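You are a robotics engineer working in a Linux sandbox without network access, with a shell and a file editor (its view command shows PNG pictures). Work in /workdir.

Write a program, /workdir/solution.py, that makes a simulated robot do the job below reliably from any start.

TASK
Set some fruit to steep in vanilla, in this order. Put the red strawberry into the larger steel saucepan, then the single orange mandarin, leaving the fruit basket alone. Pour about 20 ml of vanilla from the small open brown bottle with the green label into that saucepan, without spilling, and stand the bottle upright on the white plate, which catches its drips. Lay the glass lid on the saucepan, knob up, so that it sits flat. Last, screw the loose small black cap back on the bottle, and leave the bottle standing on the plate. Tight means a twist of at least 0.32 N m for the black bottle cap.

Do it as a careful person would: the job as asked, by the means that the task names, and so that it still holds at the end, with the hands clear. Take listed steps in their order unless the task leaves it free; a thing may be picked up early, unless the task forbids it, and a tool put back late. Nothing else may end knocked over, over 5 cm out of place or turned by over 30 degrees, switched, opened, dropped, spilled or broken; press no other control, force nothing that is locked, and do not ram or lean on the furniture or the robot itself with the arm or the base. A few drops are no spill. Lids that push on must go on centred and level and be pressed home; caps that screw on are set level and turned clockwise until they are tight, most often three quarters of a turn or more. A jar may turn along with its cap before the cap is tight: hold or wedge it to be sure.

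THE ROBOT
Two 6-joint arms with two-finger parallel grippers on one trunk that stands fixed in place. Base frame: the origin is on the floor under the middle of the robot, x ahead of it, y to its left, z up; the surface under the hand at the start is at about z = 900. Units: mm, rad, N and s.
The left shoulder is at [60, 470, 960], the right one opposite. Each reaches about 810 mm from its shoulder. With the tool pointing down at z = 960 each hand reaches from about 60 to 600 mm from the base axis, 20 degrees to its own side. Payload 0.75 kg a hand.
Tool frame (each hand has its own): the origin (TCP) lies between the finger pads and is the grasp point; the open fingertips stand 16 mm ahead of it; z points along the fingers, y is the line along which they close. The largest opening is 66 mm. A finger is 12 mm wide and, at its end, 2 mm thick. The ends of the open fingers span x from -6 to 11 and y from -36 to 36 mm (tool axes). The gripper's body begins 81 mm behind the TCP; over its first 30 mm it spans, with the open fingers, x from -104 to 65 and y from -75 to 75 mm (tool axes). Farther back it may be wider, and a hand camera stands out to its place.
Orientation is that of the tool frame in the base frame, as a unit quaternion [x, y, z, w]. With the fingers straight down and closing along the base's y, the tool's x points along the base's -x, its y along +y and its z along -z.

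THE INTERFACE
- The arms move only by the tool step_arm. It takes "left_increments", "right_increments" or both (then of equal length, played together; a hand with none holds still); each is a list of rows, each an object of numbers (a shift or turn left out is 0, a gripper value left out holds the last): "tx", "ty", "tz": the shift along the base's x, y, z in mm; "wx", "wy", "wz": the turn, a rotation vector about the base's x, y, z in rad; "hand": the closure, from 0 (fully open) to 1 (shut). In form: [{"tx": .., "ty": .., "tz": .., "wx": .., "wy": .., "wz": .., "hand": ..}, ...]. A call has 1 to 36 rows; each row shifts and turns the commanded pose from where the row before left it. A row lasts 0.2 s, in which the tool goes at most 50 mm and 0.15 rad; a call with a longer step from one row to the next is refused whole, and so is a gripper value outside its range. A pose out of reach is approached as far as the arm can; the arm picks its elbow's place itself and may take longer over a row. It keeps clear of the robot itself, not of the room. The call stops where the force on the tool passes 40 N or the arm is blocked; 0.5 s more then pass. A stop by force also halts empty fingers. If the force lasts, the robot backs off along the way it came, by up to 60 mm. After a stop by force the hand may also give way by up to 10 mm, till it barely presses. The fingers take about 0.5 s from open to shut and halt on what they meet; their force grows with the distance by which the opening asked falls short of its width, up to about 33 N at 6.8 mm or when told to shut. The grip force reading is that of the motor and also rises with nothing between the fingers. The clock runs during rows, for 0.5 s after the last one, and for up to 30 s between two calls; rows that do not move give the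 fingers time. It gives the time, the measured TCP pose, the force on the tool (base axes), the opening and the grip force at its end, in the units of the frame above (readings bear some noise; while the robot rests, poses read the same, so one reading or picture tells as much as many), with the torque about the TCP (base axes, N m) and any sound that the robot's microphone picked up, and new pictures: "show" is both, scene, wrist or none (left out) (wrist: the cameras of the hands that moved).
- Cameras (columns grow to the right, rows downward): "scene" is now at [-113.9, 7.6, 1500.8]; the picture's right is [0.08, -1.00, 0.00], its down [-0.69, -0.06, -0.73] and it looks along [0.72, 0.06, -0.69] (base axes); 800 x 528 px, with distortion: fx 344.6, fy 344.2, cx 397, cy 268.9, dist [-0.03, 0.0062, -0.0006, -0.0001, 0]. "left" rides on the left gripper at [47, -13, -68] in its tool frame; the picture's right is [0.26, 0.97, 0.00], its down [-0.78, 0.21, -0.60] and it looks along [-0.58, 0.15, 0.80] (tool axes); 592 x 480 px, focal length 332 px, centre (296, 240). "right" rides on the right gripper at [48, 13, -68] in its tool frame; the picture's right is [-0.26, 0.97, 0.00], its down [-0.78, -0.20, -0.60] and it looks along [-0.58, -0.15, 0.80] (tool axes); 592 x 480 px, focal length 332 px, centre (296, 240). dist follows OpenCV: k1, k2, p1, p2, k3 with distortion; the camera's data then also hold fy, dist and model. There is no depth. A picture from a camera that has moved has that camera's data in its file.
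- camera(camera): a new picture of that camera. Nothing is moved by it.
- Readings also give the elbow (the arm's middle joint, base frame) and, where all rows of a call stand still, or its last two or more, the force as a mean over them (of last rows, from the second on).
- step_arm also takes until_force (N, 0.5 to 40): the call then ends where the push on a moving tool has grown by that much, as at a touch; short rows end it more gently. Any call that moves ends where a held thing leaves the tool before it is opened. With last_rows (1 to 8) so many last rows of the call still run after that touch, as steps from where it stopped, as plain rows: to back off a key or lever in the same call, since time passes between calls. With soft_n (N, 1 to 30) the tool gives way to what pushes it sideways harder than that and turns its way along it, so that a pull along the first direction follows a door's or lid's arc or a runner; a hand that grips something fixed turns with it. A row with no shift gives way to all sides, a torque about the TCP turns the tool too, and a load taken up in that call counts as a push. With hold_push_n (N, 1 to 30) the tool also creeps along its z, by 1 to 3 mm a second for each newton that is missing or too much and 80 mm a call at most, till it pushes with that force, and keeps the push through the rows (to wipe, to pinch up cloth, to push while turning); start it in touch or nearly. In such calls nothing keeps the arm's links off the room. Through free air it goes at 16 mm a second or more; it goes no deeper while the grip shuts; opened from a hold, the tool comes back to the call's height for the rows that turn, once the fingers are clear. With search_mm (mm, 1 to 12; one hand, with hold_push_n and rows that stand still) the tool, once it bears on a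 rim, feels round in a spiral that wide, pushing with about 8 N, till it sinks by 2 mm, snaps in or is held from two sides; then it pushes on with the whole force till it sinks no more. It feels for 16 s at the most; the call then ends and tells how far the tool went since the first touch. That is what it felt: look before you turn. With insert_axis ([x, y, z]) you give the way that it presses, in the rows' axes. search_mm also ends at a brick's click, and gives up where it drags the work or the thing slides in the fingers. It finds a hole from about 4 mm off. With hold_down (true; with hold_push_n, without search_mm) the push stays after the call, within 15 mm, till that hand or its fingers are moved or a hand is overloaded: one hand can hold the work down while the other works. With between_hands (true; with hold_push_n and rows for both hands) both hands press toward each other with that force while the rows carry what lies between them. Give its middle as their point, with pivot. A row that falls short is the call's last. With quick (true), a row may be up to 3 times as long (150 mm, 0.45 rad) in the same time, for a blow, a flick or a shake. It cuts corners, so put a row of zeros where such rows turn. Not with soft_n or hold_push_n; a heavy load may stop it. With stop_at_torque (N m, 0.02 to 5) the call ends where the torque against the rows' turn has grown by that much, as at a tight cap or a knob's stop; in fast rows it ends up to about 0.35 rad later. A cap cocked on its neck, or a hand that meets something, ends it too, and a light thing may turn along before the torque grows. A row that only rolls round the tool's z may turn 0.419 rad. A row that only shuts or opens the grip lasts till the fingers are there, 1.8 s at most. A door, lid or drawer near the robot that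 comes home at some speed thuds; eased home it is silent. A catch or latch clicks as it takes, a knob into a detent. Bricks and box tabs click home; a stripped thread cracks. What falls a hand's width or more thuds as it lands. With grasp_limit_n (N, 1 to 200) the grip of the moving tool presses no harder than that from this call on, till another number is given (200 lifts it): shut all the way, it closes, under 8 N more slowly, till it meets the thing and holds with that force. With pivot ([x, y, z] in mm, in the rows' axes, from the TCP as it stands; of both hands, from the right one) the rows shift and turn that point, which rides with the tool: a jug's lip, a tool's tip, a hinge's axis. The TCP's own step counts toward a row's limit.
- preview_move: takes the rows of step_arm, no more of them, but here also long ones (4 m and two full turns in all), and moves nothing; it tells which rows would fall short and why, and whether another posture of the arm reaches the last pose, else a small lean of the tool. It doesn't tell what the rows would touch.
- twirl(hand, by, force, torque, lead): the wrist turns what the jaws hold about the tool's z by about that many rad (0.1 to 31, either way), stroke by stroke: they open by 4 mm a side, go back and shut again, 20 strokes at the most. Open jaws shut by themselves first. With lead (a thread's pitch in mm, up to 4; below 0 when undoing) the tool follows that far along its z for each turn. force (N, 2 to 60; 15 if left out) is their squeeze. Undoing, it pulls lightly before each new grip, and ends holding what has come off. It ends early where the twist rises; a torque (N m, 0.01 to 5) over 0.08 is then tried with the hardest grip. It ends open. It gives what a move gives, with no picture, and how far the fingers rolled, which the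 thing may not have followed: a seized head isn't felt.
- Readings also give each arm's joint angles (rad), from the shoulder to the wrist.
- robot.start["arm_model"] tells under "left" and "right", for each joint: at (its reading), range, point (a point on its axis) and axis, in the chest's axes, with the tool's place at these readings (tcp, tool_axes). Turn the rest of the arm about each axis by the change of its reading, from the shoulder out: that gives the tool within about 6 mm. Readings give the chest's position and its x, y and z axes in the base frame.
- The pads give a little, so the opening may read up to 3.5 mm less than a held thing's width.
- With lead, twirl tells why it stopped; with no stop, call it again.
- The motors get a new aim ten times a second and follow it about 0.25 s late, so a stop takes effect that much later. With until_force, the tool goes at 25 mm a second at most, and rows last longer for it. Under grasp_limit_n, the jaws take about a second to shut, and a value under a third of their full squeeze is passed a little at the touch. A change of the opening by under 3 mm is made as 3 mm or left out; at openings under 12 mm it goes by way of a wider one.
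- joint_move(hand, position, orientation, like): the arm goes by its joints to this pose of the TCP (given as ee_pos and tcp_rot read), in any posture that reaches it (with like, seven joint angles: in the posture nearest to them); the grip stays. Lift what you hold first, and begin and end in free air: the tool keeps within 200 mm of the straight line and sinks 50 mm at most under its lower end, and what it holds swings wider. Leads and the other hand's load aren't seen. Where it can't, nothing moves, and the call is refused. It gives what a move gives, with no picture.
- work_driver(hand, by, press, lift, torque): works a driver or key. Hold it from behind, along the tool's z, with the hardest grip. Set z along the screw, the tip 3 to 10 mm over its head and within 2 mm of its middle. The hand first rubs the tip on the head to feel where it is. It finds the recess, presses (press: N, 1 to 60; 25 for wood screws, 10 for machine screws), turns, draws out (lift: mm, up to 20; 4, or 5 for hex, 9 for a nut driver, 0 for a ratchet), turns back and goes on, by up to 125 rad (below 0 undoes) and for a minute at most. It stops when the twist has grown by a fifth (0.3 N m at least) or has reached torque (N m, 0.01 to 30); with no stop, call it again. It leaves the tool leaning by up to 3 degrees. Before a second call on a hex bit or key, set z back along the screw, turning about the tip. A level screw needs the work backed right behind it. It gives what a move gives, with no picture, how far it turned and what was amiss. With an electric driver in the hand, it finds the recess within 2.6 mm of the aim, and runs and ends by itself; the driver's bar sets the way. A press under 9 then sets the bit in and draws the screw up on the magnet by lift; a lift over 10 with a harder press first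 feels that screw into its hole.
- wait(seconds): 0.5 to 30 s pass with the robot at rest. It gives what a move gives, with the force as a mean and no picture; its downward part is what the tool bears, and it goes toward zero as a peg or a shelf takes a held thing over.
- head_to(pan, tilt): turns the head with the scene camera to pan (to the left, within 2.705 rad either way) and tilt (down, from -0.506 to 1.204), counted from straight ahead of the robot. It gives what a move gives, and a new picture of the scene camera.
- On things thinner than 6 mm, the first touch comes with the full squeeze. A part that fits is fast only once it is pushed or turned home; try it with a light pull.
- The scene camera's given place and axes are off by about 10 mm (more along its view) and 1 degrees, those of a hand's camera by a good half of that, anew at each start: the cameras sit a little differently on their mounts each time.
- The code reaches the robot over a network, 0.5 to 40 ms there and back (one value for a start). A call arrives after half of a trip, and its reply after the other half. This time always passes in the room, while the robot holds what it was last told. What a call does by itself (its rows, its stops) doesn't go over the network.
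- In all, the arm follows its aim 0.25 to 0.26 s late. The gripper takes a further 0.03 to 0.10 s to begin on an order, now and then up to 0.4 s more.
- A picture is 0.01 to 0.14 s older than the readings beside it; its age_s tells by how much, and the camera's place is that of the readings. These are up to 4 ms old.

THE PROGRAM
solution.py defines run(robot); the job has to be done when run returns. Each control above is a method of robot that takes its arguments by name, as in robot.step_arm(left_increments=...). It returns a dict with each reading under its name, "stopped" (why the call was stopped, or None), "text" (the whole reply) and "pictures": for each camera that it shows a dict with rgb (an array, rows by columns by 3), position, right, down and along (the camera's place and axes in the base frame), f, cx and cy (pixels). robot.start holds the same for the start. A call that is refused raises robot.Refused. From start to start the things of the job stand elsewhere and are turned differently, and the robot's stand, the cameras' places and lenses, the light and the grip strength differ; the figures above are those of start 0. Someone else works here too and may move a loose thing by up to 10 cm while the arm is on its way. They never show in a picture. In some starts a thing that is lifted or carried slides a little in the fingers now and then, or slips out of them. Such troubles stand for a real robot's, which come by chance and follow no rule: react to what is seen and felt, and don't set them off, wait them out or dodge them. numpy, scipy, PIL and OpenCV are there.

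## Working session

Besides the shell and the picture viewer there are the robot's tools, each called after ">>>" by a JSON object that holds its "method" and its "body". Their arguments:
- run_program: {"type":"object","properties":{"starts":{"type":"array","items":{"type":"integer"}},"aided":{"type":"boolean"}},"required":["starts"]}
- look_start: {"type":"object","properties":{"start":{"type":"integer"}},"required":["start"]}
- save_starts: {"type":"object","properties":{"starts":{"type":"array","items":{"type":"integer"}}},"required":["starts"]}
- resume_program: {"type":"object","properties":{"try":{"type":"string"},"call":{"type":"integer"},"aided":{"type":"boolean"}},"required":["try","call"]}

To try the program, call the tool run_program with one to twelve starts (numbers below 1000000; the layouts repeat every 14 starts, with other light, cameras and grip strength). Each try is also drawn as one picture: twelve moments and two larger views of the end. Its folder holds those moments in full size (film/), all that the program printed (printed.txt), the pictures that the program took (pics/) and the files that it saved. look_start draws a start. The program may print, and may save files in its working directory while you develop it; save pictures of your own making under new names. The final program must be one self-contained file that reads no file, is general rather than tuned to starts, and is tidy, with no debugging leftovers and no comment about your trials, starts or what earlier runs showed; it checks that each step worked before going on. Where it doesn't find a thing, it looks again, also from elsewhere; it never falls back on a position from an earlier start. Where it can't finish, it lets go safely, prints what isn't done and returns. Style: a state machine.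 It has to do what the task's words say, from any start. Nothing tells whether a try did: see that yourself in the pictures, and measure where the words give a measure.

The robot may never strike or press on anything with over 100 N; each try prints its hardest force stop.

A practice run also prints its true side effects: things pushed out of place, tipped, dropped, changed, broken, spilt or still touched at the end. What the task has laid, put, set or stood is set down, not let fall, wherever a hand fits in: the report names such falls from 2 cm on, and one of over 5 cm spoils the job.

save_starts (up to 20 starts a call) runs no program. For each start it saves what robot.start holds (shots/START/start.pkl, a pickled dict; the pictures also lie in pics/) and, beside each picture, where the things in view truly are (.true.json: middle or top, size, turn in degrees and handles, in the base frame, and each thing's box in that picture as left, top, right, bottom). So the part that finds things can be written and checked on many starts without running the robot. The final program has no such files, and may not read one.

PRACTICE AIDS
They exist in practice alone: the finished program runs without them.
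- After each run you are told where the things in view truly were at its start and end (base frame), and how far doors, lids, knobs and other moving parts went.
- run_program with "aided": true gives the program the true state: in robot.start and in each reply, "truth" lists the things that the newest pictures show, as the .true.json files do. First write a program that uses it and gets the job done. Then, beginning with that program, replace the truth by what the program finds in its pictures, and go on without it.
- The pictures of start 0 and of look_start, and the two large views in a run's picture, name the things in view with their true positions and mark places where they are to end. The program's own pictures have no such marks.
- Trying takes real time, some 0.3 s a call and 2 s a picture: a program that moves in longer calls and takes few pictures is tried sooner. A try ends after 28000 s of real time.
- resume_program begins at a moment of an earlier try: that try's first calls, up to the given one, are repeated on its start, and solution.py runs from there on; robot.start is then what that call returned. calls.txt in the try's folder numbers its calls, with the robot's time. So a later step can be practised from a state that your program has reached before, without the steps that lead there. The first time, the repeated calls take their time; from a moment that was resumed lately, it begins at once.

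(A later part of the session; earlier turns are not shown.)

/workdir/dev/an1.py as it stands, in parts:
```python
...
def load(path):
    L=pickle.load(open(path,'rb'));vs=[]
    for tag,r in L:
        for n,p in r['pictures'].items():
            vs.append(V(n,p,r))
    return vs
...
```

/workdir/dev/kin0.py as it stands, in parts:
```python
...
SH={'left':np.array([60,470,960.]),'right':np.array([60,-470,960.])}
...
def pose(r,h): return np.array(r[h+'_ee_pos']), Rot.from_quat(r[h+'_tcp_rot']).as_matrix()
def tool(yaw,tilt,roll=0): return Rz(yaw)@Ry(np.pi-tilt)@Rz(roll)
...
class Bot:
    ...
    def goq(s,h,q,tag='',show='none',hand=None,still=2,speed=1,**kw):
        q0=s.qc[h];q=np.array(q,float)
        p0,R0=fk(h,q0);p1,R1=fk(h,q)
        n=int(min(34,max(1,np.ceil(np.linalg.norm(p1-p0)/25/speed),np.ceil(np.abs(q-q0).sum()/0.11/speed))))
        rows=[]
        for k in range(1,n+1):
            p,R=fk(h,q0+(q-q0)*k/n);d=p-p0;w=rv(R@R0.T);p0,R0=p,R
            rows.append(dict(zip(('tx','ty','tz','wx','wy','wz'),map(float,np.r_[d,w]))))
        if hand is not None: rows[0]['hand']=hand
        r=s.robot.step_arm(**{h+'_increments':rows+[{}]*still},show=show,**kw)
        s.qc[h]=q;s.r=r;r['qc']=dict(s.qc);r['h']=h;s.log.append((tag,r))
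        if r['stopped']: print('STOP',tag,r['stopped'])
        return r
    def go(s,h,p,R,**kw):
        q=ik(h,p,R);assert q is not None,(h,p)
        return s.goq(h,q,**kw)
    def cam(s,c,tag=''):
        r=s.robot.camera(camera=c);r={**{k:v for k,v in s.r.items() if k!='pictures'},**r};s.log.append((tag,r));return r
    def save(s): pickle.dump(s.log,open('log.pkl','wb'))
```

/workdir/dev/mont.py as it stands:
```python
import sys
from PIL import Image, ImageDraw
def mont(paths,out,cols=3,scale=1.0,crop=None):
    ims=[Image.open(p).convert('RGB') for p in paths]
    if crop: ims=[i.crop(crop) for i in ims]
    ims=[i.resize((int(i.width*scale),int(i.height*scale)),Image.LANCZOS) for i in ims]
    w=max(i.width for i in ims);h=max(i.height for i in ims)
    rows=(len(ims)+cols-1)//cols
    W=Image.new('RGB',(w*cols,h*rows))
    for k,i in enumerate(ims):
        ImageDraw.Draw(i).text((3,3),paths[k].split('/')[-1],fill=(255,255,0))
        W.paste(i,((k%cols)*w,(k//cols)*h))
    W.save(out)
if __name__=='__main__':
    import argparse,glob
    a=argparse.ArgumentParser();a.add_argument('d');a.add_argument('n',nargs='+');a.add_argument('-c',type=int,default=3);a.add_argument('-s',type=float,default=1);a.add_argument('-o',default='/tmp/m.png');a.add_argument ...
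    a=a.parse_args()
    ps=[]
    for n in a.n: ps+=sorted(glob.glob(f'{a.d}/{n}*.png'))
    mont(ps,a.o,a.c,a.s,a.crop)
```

```bash
cd /workdir/dev; sed -i 's/n=int(min(34,/n=int(min(36-still,/' kin0.py; cat > e2.py <<'EOF'
def run(robot):
    b=Bot(robot)
    try: body(b)
    finally: b.save()
def body(b):
    for o in (0,0.25,0.5,0.75,1,0):
        b.go('right',[400,-350,1200],tool(0.3,1.3),hand=o,still=5,show='wrist',tag='fing')
    for o in (0,0.25,0.5,0.75,1,0):
        b.go('left',[450,200,1200],tool(-0.6,1.3),hand=o,still=5,show='wrist',tag='fing')
    b.go('right',[320,-120,1130],tool(0.85,0.85))
    for o in (0,0.55):
      for roll in (0,0.785,1.571,2.356,3.0,-1.571):
        b.go('left',[540,-10,1170],tool(-0.785,1.3,roll),hand=o,still=4)
        b.cam('right','side')
    print(b.robot.camera(camera='right').keys())
EOF
cat kin0.py e2.py > ../solution.py
```

```text
(no output)
```

>>> {"method": "run_program", "body": {"starts": [0], "aided": true}}

```text
start 0: the program ran to its end; ended at 87 s after 38 calls; force stops 0; side effects: none; picture: runs/004_start0/film.png
truly, at the start (base frame, mm): strawberry middle [351.0, -232.0, 922.0], turned 55.0 degrees; saucepan middle [693.0, 30.0, 949.0], turned 0.0 degrees; mandarin middle [563.0, 234.0, 923.0], turned -156.0 degrees; vanilla extract bottle middle [431.0, -210.0, 962.0], turned -119.0 degrees; side plate middle [395.0, -10.0, 910.0], turned -90.0 degrees; saucepan lid middle [401.0, 246.0, 929.0], turned -12.0 degrees; silicone spatula middle [430.0, 500.0, 906.0], turned -90.0 degrees; hob power key middle [644.0, 505.0, 903.0], slid to -0.0 (shut 0.0, open 2.0); ramekin middle [650.0, -410.0, 923.0], turned -90.0 degrees; hob plus key middle [644.0, 542.0, 903.0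], slid to -0.0 (shut 0.0, open 2.0); hob minus key middle [644.0, 570.0, 903.0], slid to -0.0 (shut 0.0, open 2.0)
truly, at the end (base frame, mm): strawberry middle [351.0, -232.0, 922.0], turned 55.0 degrees; saucepan middle [693.0, 30.0, 949.0], turned 0.0 degrees; mandarin middle [563.0, 234.0, 923.0], turned -156.0 degrees; vanilla extract bottle middle [431.0, -210.0, 962.0], turned -119.0 degrees; side plate middle [395.0, -10.0, 910.0], turned -90.0 degrees; saucepan lid middle [401.0, 246.0, 929.0], turned -12.0 degrees; black bottle cap middle [395.0, -62.0, 914.0], turned -90.0 degrees; spoon middle [690.0, -135.0, 909.0], turned 2.0 degrees; teaspoon middle [680.0, -200.0, 907.0], turned -4.0 degrees; whisk middle [730.0, -290.0, 927.0], turned 3.0 degrees; measuring cup middle [704.0, 253.0, 928.0], turned -125.0 degrees; dial middle [890.0, -150.0, 948.0], turned to 0.0 degrees (shut 0.0, open 355.0); kitchen timer middle [890.0, -150.0, 917.0], turned -90.0 degrees
truly, parts that move: hob power key slides from 0 (shut) to 2 (open) mm: -0 at the start, -0 to -0 on the way, -0 at the end; hob plus key slides from 0 (shut) to 2 (open) mm: -0 at the start, -0 to -0 on the way, -0 at the end; hob minus key slides from 0 (shut) to 2 (open) mm: -0 at the start, -0 to -0 on the way, -0 at the end; dial turns from 0 (shut) to 355 (open) degrees: 0 at the start, 0 to 0 on the way, 0 at the end
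dict_keys(['stopped', 'text', 'taken', 'truth', 'pictures'])
```

```bash
cd /workdir/dev; cat > an3.py <<'EOF'
from kin0 import *
import cv2
L=pickle.load(open('../runs/004_start0/log.pkl','rb'))
S=[r for t,r in L if t=='side']
ims=[]
for r in [S[k] for k in (0,2,4,6,8,10)]:
    p=r['pictures']['right'];im=((p['rgb']/255.)**0.55*255).astype(np.uint8)
    t,R=pose(r,'left')
    def pr(X):
        d=t+R@np.array(X,float)-p['position'];return (int(round(p['cx']+p['f']*d@p['right']/(d@p['along']))),int(round(p['cy']+p['f']*d@p['down']/(d@p['along']))))
    im=np.ascontiguousarray(im)
    for X,c in (((30,0,0),(255,0,0)),((0,30,0),(0,255,0)),((0,0,-81),(0,0,255))): cv2.line(im,pr((0,0,0)),pr(X),c,1)
    ims.append(im[::-1,::-1])
cv2.imwrite('/tmp/a.png',np.vstack([np.hstack(ims[:3]),np.hstack(ims[3:])])[...,::-1])
F=[r for t,r in L if t=='fing']
print([r[r['h']+'_gripper_width'] for r in F],[r[r['h']+'_grip_force'] for r in F])
ims=[F[k]['pictures'][F[k]['h']]['rgb'] for k in (0,2,4,6,8,10)]
cv2.imwrite('/tmp/b.png',cv2.resize(np.vstack([np.hstack(ims[:3]),np.hstack(ims[3:])])[...,::-1],None,fx=0.7,fy=0.7))
EOF
python3 an3.py
```

```text
[66.0, 50.0, 33.0, 17.0, 0.0, 66.0, 66.0, 50.0, 33.0, 17.0, 0.0, 66.0] [0.1, 0.1, 0.0, 0.0, 25.9, 0.1, 0.0, 0.0, 0.0, 0.0, 25.6, 0.0]
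```

View /tmp/a.png

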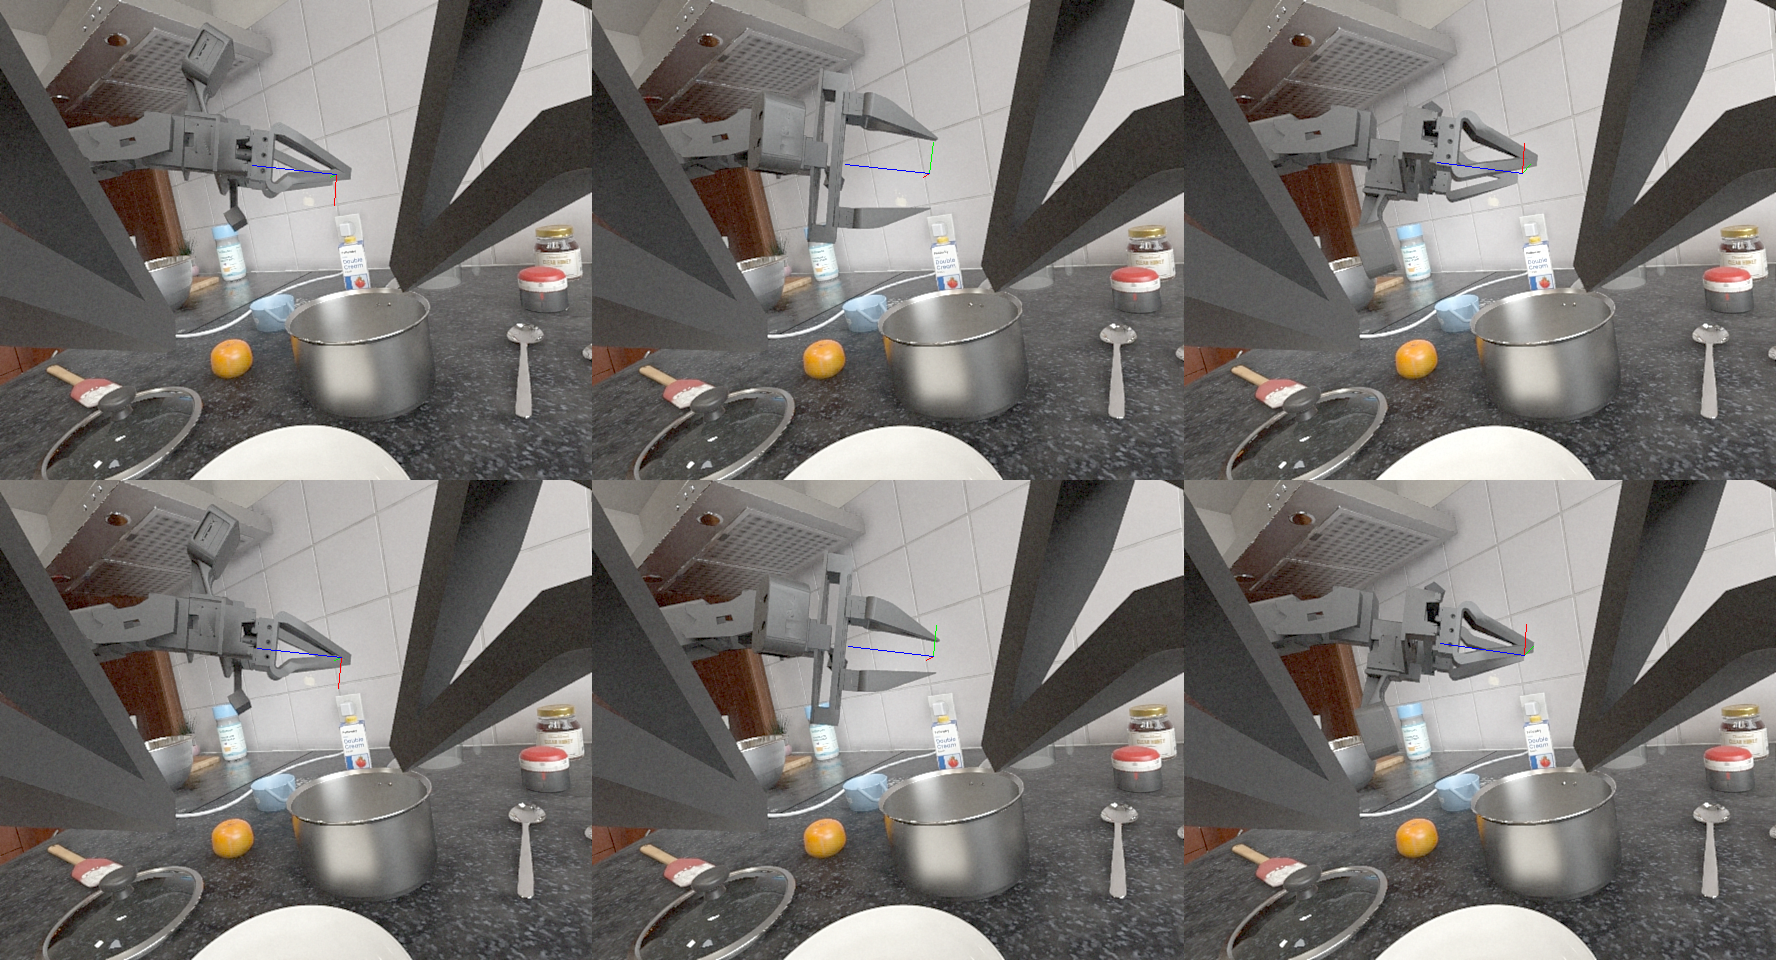

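View /tmp/b.png

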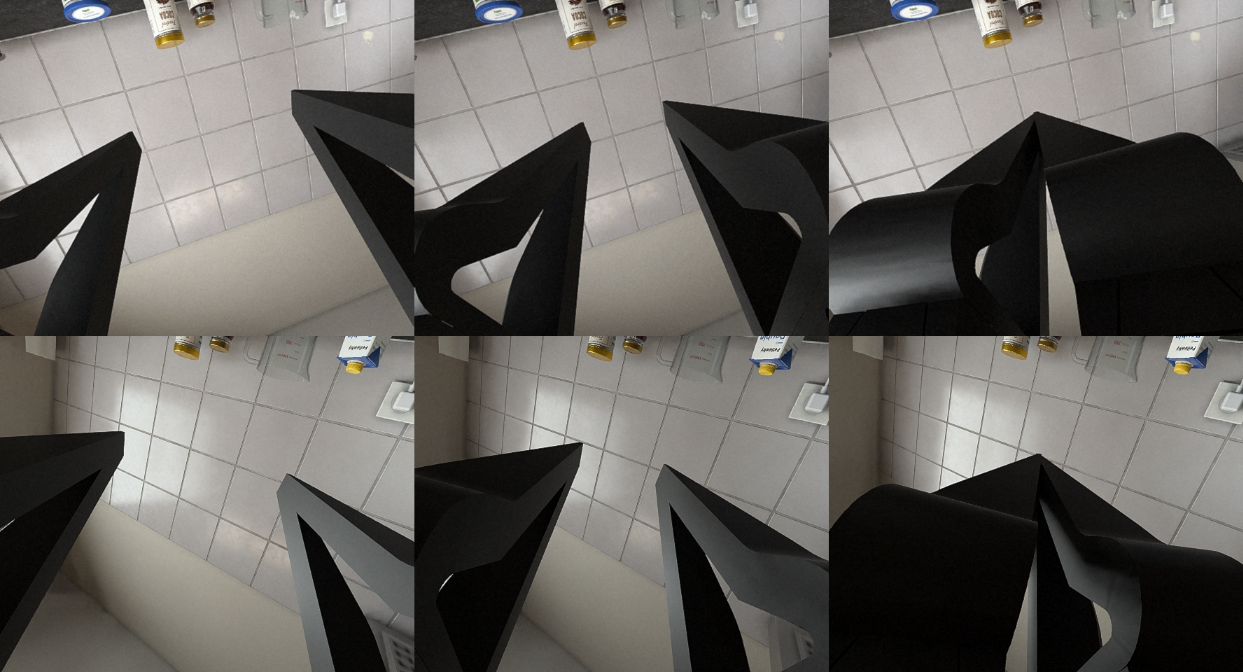

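```bash
cd /workdir/dev
cat > e3.py <<'EOF'
def run(robot):
    b=Bot(robot)
    try: body(b)
    finally: b.save()
def polar(h,yaw,r,z): return SH[h]*[1,1,0]+[r*np.cos(yaw),r*np.sin(yaw),z]
def body(b):
    for h,s in (('right',1),('left',-1)):
        for o in (0,0.3,0.6):
            b.go(h,polar(h,s*0.35,380,1220),tool(s*0.35,1.25),hand=o,still=4,show='wrist',tag='fing',speed=1.2)
        b.go(h,polar(h,-s*0.1,230,1180),tool(-s*0.1,0),hand=0,speed=1.2)
    r=b.robot.head_to(pan=0.06,tilt=0.72);b.log.append(('scene',r))
    for h,s in (('right',1),('left',-1)):
        for yaw in (0.25,0.6,0.95):
            b.go(h,polar(h,s*yaw,330,1130),tool(s*yaw,-0.1),show='wrist',tag='survey',speed=1.2)
        for yaw in (0.9,0.6,0.3):
            b.go(h,polar(h,s*yaw,600,1130),tool(s*yaw,0.8,s*2.95),show='wrist',tag='survey',speed=1.2)
        b.go(h,polar(h,-s*0.1,230,1180),tool(-s*0.1,0),speed=1.2)
EOF
cat kin0.py e3.py > ../solution.py
```

```text
(no output)
```

>>> {"method": "run_program", "body": {"starts": [0,1,2,5,6,8,9,13], "aided": true}}

```text
start 0: the program ran to its end; ended at 80 s after 23 calls; force stops 0; side effects: none; picture: runs/005_start0/film.png
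truly, at the start (base frame, mm): strawberry middle [351.0, -232.0, 922.0], turned 55.0 degrees; saucepan middle [693.0, 30.0, 949.0], turned 0.0 degrees; mandarin middle [563.0, 234.0, 923.0], turned -156.0 degrees; vanilla extract bottle middle [431.0, -210.0, 962.0], turned -119.0 degrees; side plate middle [395.0, -10.0, 910.0], turned -90.0 degrees; saucepan lid middle [401.0, 246.0, 929.0], turned -12.0 degrees; silicone spatula middle [430.0, 500.0, 906.0], turned -90.0 degrees; hob power key middle [644.0, 505.0, 903.0], slid to -0.0 (shut 0.0, open 2.0); ramekin middle [650.0, -410.0, 923.0], turned -90.0 degrees; hob plus key middle [644.0, 542.0, 903.0], slid to -0.0 (shut 0.0, open 2.0); hob minus key middle [644.0, 570.0, 903.0], slid to -0.0 (shut 0.0, open 2.0)
truly, at the end (base frame, mm): strawberry middle [351.0, -232.0, 922.0], turned 55.0 degrees; saucepan middle [693.0, 30.0, 949.0], turned 0.0 degrees; mandarin middle [563.0, 234.0, 923.0], turned -156.0 degrees; vanilla extract bottle middle [431.0, -210.0, 962.0], turned -119.0 degrees; side plate middle [395.0, -10.0, 910.0], turned -90.0 degrees; saucepan lid middle [401.0, 246.0, 929.0], turned -12.0 degrees; silicone spatula middle [430.0, 500.0, 906.0], turned -90.0 degrees
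truly, parts that move: hob power key slides from 0 (shut) to 2 (open) mm: -0 at the start, -0 to -0 on the way, -0 at the end; hob plus key slides from 0 (shut) to 2 (open) mm: -0 at the start, -0 to -0 on the way, -0 at the end; hob minus key slides from 0 (shut) to 2 (open) mm: -0 at the start, -0 to -0 on the way, -0 at the end; dial turns from 0 (shut) to 355 (open) degrees: 0 at the start, 0 to 0 on the way, 0 at the end; top baking drawer slides from 0 (shut) to 380 (open) mm: 0 at the start, 0 to 0 on the way, 0 at the end; front right ring key slides from 0 (shut) to 2 (open) mm: -0 at the start, -0 to -0 on the way, -0 at the end

start 1: the program ran to its end; ended at 83 s after 23 calls; force stops 0; side effects: none; picture: runs/005_start1/film.png
truly, at the start (base frame, mm): strawberry middle [339.0, -162.0, 922.0], turned 32.0 degrees; saucepan middle [714.0, 128.0, 949.0], turned -7.0 degrees; mandarin middle [580.0, 300.0, 923.0], turned -90.0 degrees; vanilla extract bottle middle [408.0, -121.0, 962.0], turned 107.0 degrees; side plate middle [373.0, 76.0, 910.0], turned 176.0 degrees; saucepan lid middle [399.0, 334.0, 929.0], turned 1.0 degrees; black bottle cap middle [321.0, 80.0, 914.0], turned 176.0 degrees
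truly, at the end (base frame, mm): strawberry middle [339.0, -162.0, 922.0], turned 32.0 degrees; saucepan middle [714.0, 128.0, 949.0], turned -7.0 degrees; mandarin middle [580.0, 300.0, 923.0], turned -90.0 degrees; vanilla extract bottle middle [408.0, -121.0, 962.0], turned 107.0 degrees; side plate middle [373.0, 76.0, 910.0], turned 176.0 degrees; saucepan lid middle [399.0, 334.0, 929.0], turned 1.0 degrees; silicone spatula middle [430.0, 600.0, 906.0], turned -90.0 degrees
truly, parts that move: dial turns from 0 (shut) to 355 (open) degrees: 0 at the start, 0 to 0 on the way, 0 at the end; top baking drawer slides from 0 (shut) to 380 (open) mm: 0 at the start, 0 to 0 on the way, 0 at the end; hob plus key slides from 0 (shut) to 2 (open) mm: -0 at the start, -0 to -0 on the way, -0 at the end

start 2: the program ran to its end; ended at 83 s after 23 calls; force stops 0; side effects: none; picture: runs/005_start2/film.png
truly, at the start (base frame, mm): strawberry middle [374.0, 39.0, 922.0], turned -143.0 degrees; saucepan middle [693.0, 230.0, 949.0], turned 0.0 degrees; mandarin middle [556.0, 432.0, 923.0], turned -91.0 degrees; vanilla extract bottle middle [485.0, -83.0, 962.0], turned 14.0 degrees; side plate middle [395.0, 190.0, 910.0], turned -90.0 degrees; saucepan lid middle [420.0, 400.0, 929.0], turned -90.0 degrees; black bottle cap middle [395.0, 138.0, 914.0], turned -90.0 degrees; tea towel middle [520.0, -728.0, 903.0], its own corners [[345.0, -626.0, 901.0], [348.0, -631.0, 903.0], [354.0, -629.0, 904.0], [359.0, -629.0, 906.0]], 26% lying open
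truly, at the end (base frame, mm): strawberry middle [374.0, 39.0, 922.0], turned -143.0 degrees; saucepan middle [693.0, 230.0, 949.0], turned 0.0 degrees; mandarin middle [556.0, 432.0, 923.0], turned -91.0 degrees; vanilla extract bottle middle [485.0, -83.0, 962.0], turned 14.0 degrees; side plate middle [395.0, 190.0, 910.0], turned -90.0 degrees; saucepan lid middle [420.0, 400.0, 929.0], turned -90.0 degrees; silicone spatula middle [430.0, 700.0, 906.0], turned -90.0 degrees; tea towel middle [520.0, -728.0, 903.0], its own corners [[345.0, -626.0, 901.0], [348.0, -631.0, 903.0], [354.0, -629.0, 904.0], [359.0, -629.0, 906.0]], 26% lying open
truly, parts that move: dial turns from 0 (shut) to 355 (open) degrees: 0 at the start, 0 to 0 on the way, 0 at the end; top baking drawer slides from 0 (shut) to 380 (open) mm: 0 at the start, 0 to 0 on the way, 0 at the end

start 5: the program ran to its end; ended at 83 s after 23 calls; force stops 0; side effects: none; picture: runs/005_start5/film.png
truly, at the start (base frame, mm): strawberry middle [297.0, -224.0, 922.0], turned -14.0 degrees; saucepan middle [693.0, 30.0, 949.0], turned 0.0 degrees; mandarin middle [563.0, 228.0, 923.0], turned -78.0 degrees; vanilla extract bottle middle [460.0, -255.0, 962.0], turned -167.0 degrees; side plate middle [373.0, -12.0, 910.0], turned 4.0 degrees; saucepan lid middle [383.0, 231.0, 929.0], turned 80.0 degrees; silicone spatula middle [430.0, 500.0, 906.0], turned -90.0 degrees; black bottle cap middle [425.0, -8.0, 914.0], turned 4.0 degrees; hob power key middle [644.0, 505.0, 903.0], slid to -0.0 (shut 0.0, open 2.0); hob plus key middle [644.0, 542.0, 903.0], slid to -0.0 (shut 0.0, open 2.0); hob minus key middle [644.0, 570.0, 903.0], slid to -0.0 (shut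 0.0, open 2.0); back right ring key middle [644.0, 607.0, 903.0], slid to -0.0 (shut 0.0, open 2.0)
truly, at the end (base frame, mm): strawberry middle [297.0, -224.0, 922.0], turned -14.0 degrees; saucepan middle [693.0, 30.0, 949.0], turned 0.0 degrees; mandarin middle [563.0, 228.0, 923.0], turned -78.0 degrees; vanilla extract bottle middle [460.0, -255.0, 962.0], turned -167.0 degrees; side plate middle [373.0, -12.0, 910.0], turned 4.0 degrees; saucepan lid middle [383.0, 231.0, 929.0], turned 80.0 degrees; silicone spatula middle [430.0, 500.0, 906.0], turned -90.0 degrees
truly, parts that move: hob power key slides from 0 (shut) to 2 (open) mm: -0 at the start, -0 to -0 on the way, -0 at the end; hob plus key slides from 0 (shut) to 2 (open) mm: -0 at the start, -0 to -0 on the way, -0 at the end; hob minus key slides from 0 (shut) to 2 (open) mm: -0 at the start, -0 to -0 on the way, -0 at the end; back right ring key slides from 0 (shut) to 2 (open) mm: -0 at the start, -0 to -0 on the way, -0 at the end; dial turns from 0 (shut) to 355 (open) degrees: 0 at the start, 0 to 0 on the way, 0 at the end; top baking drawer slides from 0 (shut) to 380 (open) mm: 0 at the start, 0 to 0 on the way, 0 at the end

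start 6: the program ran to its end; ended at 80 s after 23 calls; force stops 0; side effects: none; picture: runs/005_start6/film.png
truly, at the start (base frame, mm): strawberry middle [356.0, -222.0, 922.0], turned -83.0 degrees; saucepan middle [693.0, 80.0, 949.0], turned 0.0 degrees; mandarin middle [555.0, 316.0, 923.0], turned -46.0 degrees; vanilla extract bottle middle [525.0, -216.0, 962.0], turned 75.0 degrees; side plate middle [360.0, 42.0, 910.0], turned 92.0 degrees; saucepan lid middle [387.0, 278.0, 929.0], turned -170.0 degrees; silicone spatula middle [430.0, 550.0, 906.0], turned -90.0 degrees; hob power key middle [644.0, 555.0, 903.0], slid to -0.0 (shut 0.0, open 2.0); ramekin middle [650.0, -360.0, 923.0], turned -90.0 degrees; hob plus key middle [644.0, 592.0, 903.0], slid to -0.0 (shut 0.0, open 2.0); top baking drawer middle [495.0, 415.0, 756.0], slid to 0.0 (shut 0.0, open 380.0); black bottle cap middle [358.0, 94.0, 914.0], turned 92.0 degrees
truly, at the end (base frame, mm): strawberry middle [356.0, -222.0, 922.0], turned -83.0 degrees; saucepan middle [693.0, 80.0, 949.0], turned 0.0 degrees; mandarin middle [555.0, 316.0, 923.0], turned -46.0 degrees; vanilla extract bottle middle [525.0, -216.0, 962.0], turned 75.0 degrees; side plate middle [360.0, 42.0, 910.0], turned 92.0 degrees; saucepan lid middle [387.0, 278.0, 929.0], turned -170.0 degrees; silicone spatula middle [430.0, 550.0, 906.0], turned -90.0 degrees; hob power key middle [644.0, 555.0, 903.0], slid to -0.0 (shut 0.0, open 2.0)
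truly, parts that move: hob power key slides from 0 (shut) to 2 (open) mm: -0 at the start, -0 to -0 on the way, -0 at the end; hob plus key slides from 0 (shut) to 2 (open) mm: -0 at the start, -0 to -0 on the way, -0 at the end; top baking drawer slides from 0 (shut) to 380 (open) mm: 0 at the start, 0 to 0 on the way, 0 at the end; dial turns from 0 (shut) to 355 (open) degrees: 0 at the start, 0 to 0 on the way, 0 at the end; hob minus key slides from 0 (shut) to 2 (open) mm: -0 at the start, -0 to -0 on the way, -0 at the end; back right ring key slides from 0 (shut) to 2 (open) mm: -0 at the start, -0 to -0 on the way, -0 at the end

start 8: the program ran to its end; ended at 83 s after 23 calls; force stops 0; side effects: none; picture: runs/005_start8/film.png
truly, at the start (base frame, mm): strawberry middle [424.0, -285.0, 922.0], turned -128.0 degrees; saucepan middle [693.0, -20.0, 949.0], turned 0.0 degrees; mandarin middle [569.0, 125.0, 923.0], turned 4.0 degrees; vanilla extract bottle middle [541.0, -335.0, 962.0], turned 170.0 degrees; side plate middle [373.0, -114.0, 910.0], turned 18.0 degrees; saucepan lid middle [390.0, 205.0, 929.0], turned 176.0 degrees; silicone spatula middle [430.0, 450.0, 906.0], turned -90.0 degrees; black bottle cap middle [422.0, -98.0, 914.0], turned 18.0 degrees
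truly, at the end (base frame, mm): strawberry middle [424.0, -285.0, 922.0], turned -128.0 degrees; saucepan middle [693.0, -20.0, 949.0], turned 0.0 degrees; mandarin middle [569.0, 125.0, 923.0], turned 4.0 degrees; vanilla extract bottle middle [541.0, -335.0, 962.0], turned 170.0 degrees; side plate middle [373.0, -114.0, 910.0], turned 18.0 degrees; saucepan lid middle [390.0, 205.0, 929.0], turned 176.0 degrees; silicone spatula middle [430.0, 450.0, 906.0], turned -90.0 degrees; hob plus key middle [644.0, 492.0, 903.0], slid to -0.0 (shut 0.0, open 2.0); hob power key middle [644.0, 455.0, 903.0], slid to -0.0 (shut 0.0, open 2.0); ramekin middle [650.0, -460.0, 923.0], turned -90.0 degrees
truly, parts that move: hob plus key slides from 0 (shut) to 2 (open) mm: -0 at the start, -0 to -0 on the way, -0 at the end; hob minus key slides from 0 (shut) to 2 (open) mm: -0 at the start, -0 to -0 on the way, -0 at the end; back right ring key slides from 0 (shut) to 2 (open) mm: -0 at the start, -0 to -0 on the way, -0 at the end; dial turns from 0 (shut) to 355 (open) degrees: 0 at the start, 0 to 0 on the way, 0 at the end; hob power key slides from 0 (shut) to 2 (open) mm: -0 at the start, -0 to -0 on the way, -0 at the end; top baking drawer slides from 0 (shut) to 380 (open) mm: 0 at the start, 0 to 0 on the way, 0 at the end; back left ring key slides from 0 (shut) to 2 (open) mm: -0 at the start, -0 to -0 on the way, -0 at the end

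start 9: the program ran to its end; ended at 81 s after 23 calls; force stops 0; side effects: none; picture: runs/005_start9/film.png
truly, at the start (base frame, mm): strawberry middle [294.0, -306.0, 922.0], turned -5.0 degrees; saucepan middle [693.0, -20.0, 949.0], turned 0.0 degrees; mandarin middle [563.0, 222.0, 923.0], turned 162.0 degrees; vanilla extract bottle middle [545.0, -209.0, 962.0], turned -132.0 degrees; side plate middle [395.0, -60.0, 910.0], turned -90.0 degrees; saucepan lid middle [362.0, 186.0, 929.0], turned -171.0 degrees; silicone spatula middle [430.0, 450.0, 906.0], turned -90.0 degrees; ramekin middle [650.0, -460.0, 923.0], turned -90.0 degrees; hob power key middle [644.0, 455.0, 903.0], slid to -0.0 (shut 0.0, open 2.0); hob plus key middle [644.0, 492.0, 903.0], slid to -0.0 (shut 0.0, open 2.0); hob minus key middle [644.0, 520.0, 903.0], slid to -0.0 (shut 0.0, open 2.0); back right ring key middle [644.0, 557.0, 903.0], slid to -0.0 (shut 0.0, open 2.0); front right ring key middle [644.0, 583.0, 903.0], slid to -0.0 (shut 0.0, open 2.0); black bottle cap middle [395.0, -112.0, 914.0], turned -90.0 degrees; back left ring key middle [644.0, 609.0, 903.0], slid to -0.0 (shut 0.0, open 2.0)
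truly, at the end (base frame, mm): strawberry middle [294.0, -306.0, 922.0], turned -5.0 degrees; saucepan middle [693.0, -20.0, 949.0], turned 0.0 degrees; mandarin middle [563.0, 222.0, 923.0], turned 162.0 degrees; vanilla extract bottle middle [545.0, -209.0, 962.0], turned -132.0 degrees; side plate middle [395.0, -60.0, 910.0], turned -90.0 degrees; saucepan lid middle [362.0, 186.0, 929.0], turned -171.0 degrees; silicone spatula middle [430.0, 450.0, 906.0], turned -90.0 degrees; ramekin middle [650.0, -460.0, 923.0], turned -90.0 degrees
truly, parts that move: hob power key slides from 0 (shut) to 2 (open) mm: -0 at the start, -0 to -0 on the way, -0 at the end; hob plus key slides from 0 (shut) to 2 (open) mm: -0 at the start, -0 to -0 on the way, -0 at the end; hob minus key slides from 0 (shut) to 2 (open) mm: -0 at the start, -0 to -0 on the way, -0 at the end; back right ring key slides from 0 (shut) to 2 (open) mm: -0 at the start, -0 to -0 on the way, -0 at the end; front right ring key slides from 0 (shut) to 2 (open) mm: -0 at the start, -0 to -0 on the way, -0 at the end; back left ring key slides from 0 (shut) to 2 (open) mm: -0 at the start, -0 to -0 on the way, -0 at the end; dial turns from 0 (shut) to 355 (open) degrees: 0 at the start, 0 to 0 on the way, 0 at the end; top baking drawer slides from 0 (shut) to 380 (open) mm: 0 at the start, 0 to 0 on the way, 0 at the end

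start 13: the program ran to its end; ended at 82 s after 23 calls; force stops 0; side effects: none; picture: runs/005_start13/film.png
truly, at the start (base frame, mm): strawberry middle [369.0, -250.0, 922.0], turned 127.0 degrees; saucepan middle [693.0, 80.0, 949.0], turned 0.0 degrees; mandarin middle [569.0, 277.0, 923.0], turned 92.0 degrees; vanilla extract bottle middle [414.0, -123.0, 962.0], turned 6.0 degrees; side plate middle [393.0, 65.0, 910.0], turned -175.0 degrees; saucepan lid middle [414.0, 305.0, 929.0], turned -179.0 degrees; black bottle cap middle [341.0, 60.0, 914.0], turned -175.0 degrees; ramekin middle [650.0, -360.0, 923.0], turned -90.0 degrees
truly, at the end (base frame, mm): strawberry middle [369.0, -250.0, 922.0], turned 127.0 degrees; saucepan middle [693.0, 80.0, 949.0], turned 0.0 degrees; mandarin middle [569.0, 277.0, 923.0], turned 92.0 degrees; vanilla extract bottle middle [414.0, -123.0, 962.0], turned 6.0 degrees; side plate middle [393.0, 65.0, 910.0], turned -175.0 degrees; saucepan lid middle [414.0, 305.0, 929.0], turned -179.0 degrees; silicone spatula middle [430.0, 550.0, 906.0], turned -90.0 degrees
truly, parts that move: hob power key slides from 0 (shut) to 2 (open) mm: -0 at the start, -0 to -0 on the way, -0 at the end; dial turns from 0 (shut) to 355 (open) degrees: 0 at the start, 0 to 0 on the way, 0 at the end; top baking drawer slides from 0 (shut) to 380 (open) mm: 0 at the start, 0 to 0 on the way, 0 at the end; hob minus key slides from 0 (shut) to 2 (open) mm: -0 at the start, -0 to -0 on the way, -0 at the end
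```

```bash
cd /workdir/dev
cat > an3.py <<'EOF'
from kin0 import *
import cv2
L=pickle.load(open('../runs/005_start8/log.pkl','rb'))
ims=[r['pictures'][r['h']]['rgb'] for t,r in L if t=='survey']
cv2.imwrite('/tmp/a.png',cv2.resize(np.vstack([np.hstack(ims[k:k+4]) for k in (0,4,8)])[...,::-1],None,fx=0.7,fy=0.7,interpolation=cv2.INTER_AREA))
# finger silhouettes
out=[]
for s in (0,1,2,5,6,8,9,13):
    L=pickle.load(open(f'../runs/005_start{s}/log.pkl','rb'))
    F=[r['pictures'][r['h']]['rgb'] for t,r in L if t=='fing']
    out.append(np.vstack([cv2.resize(F[k],None,fx=0.35,fy=0.35,interpolation=cv2.INTER_AREA) for k in (0,2,3,5)]))
cv2.imwrite('/tmp/b.png',np.hstack(out)[...,::-1])
EOF
python3 an3.py
```

```text
(no output)
```

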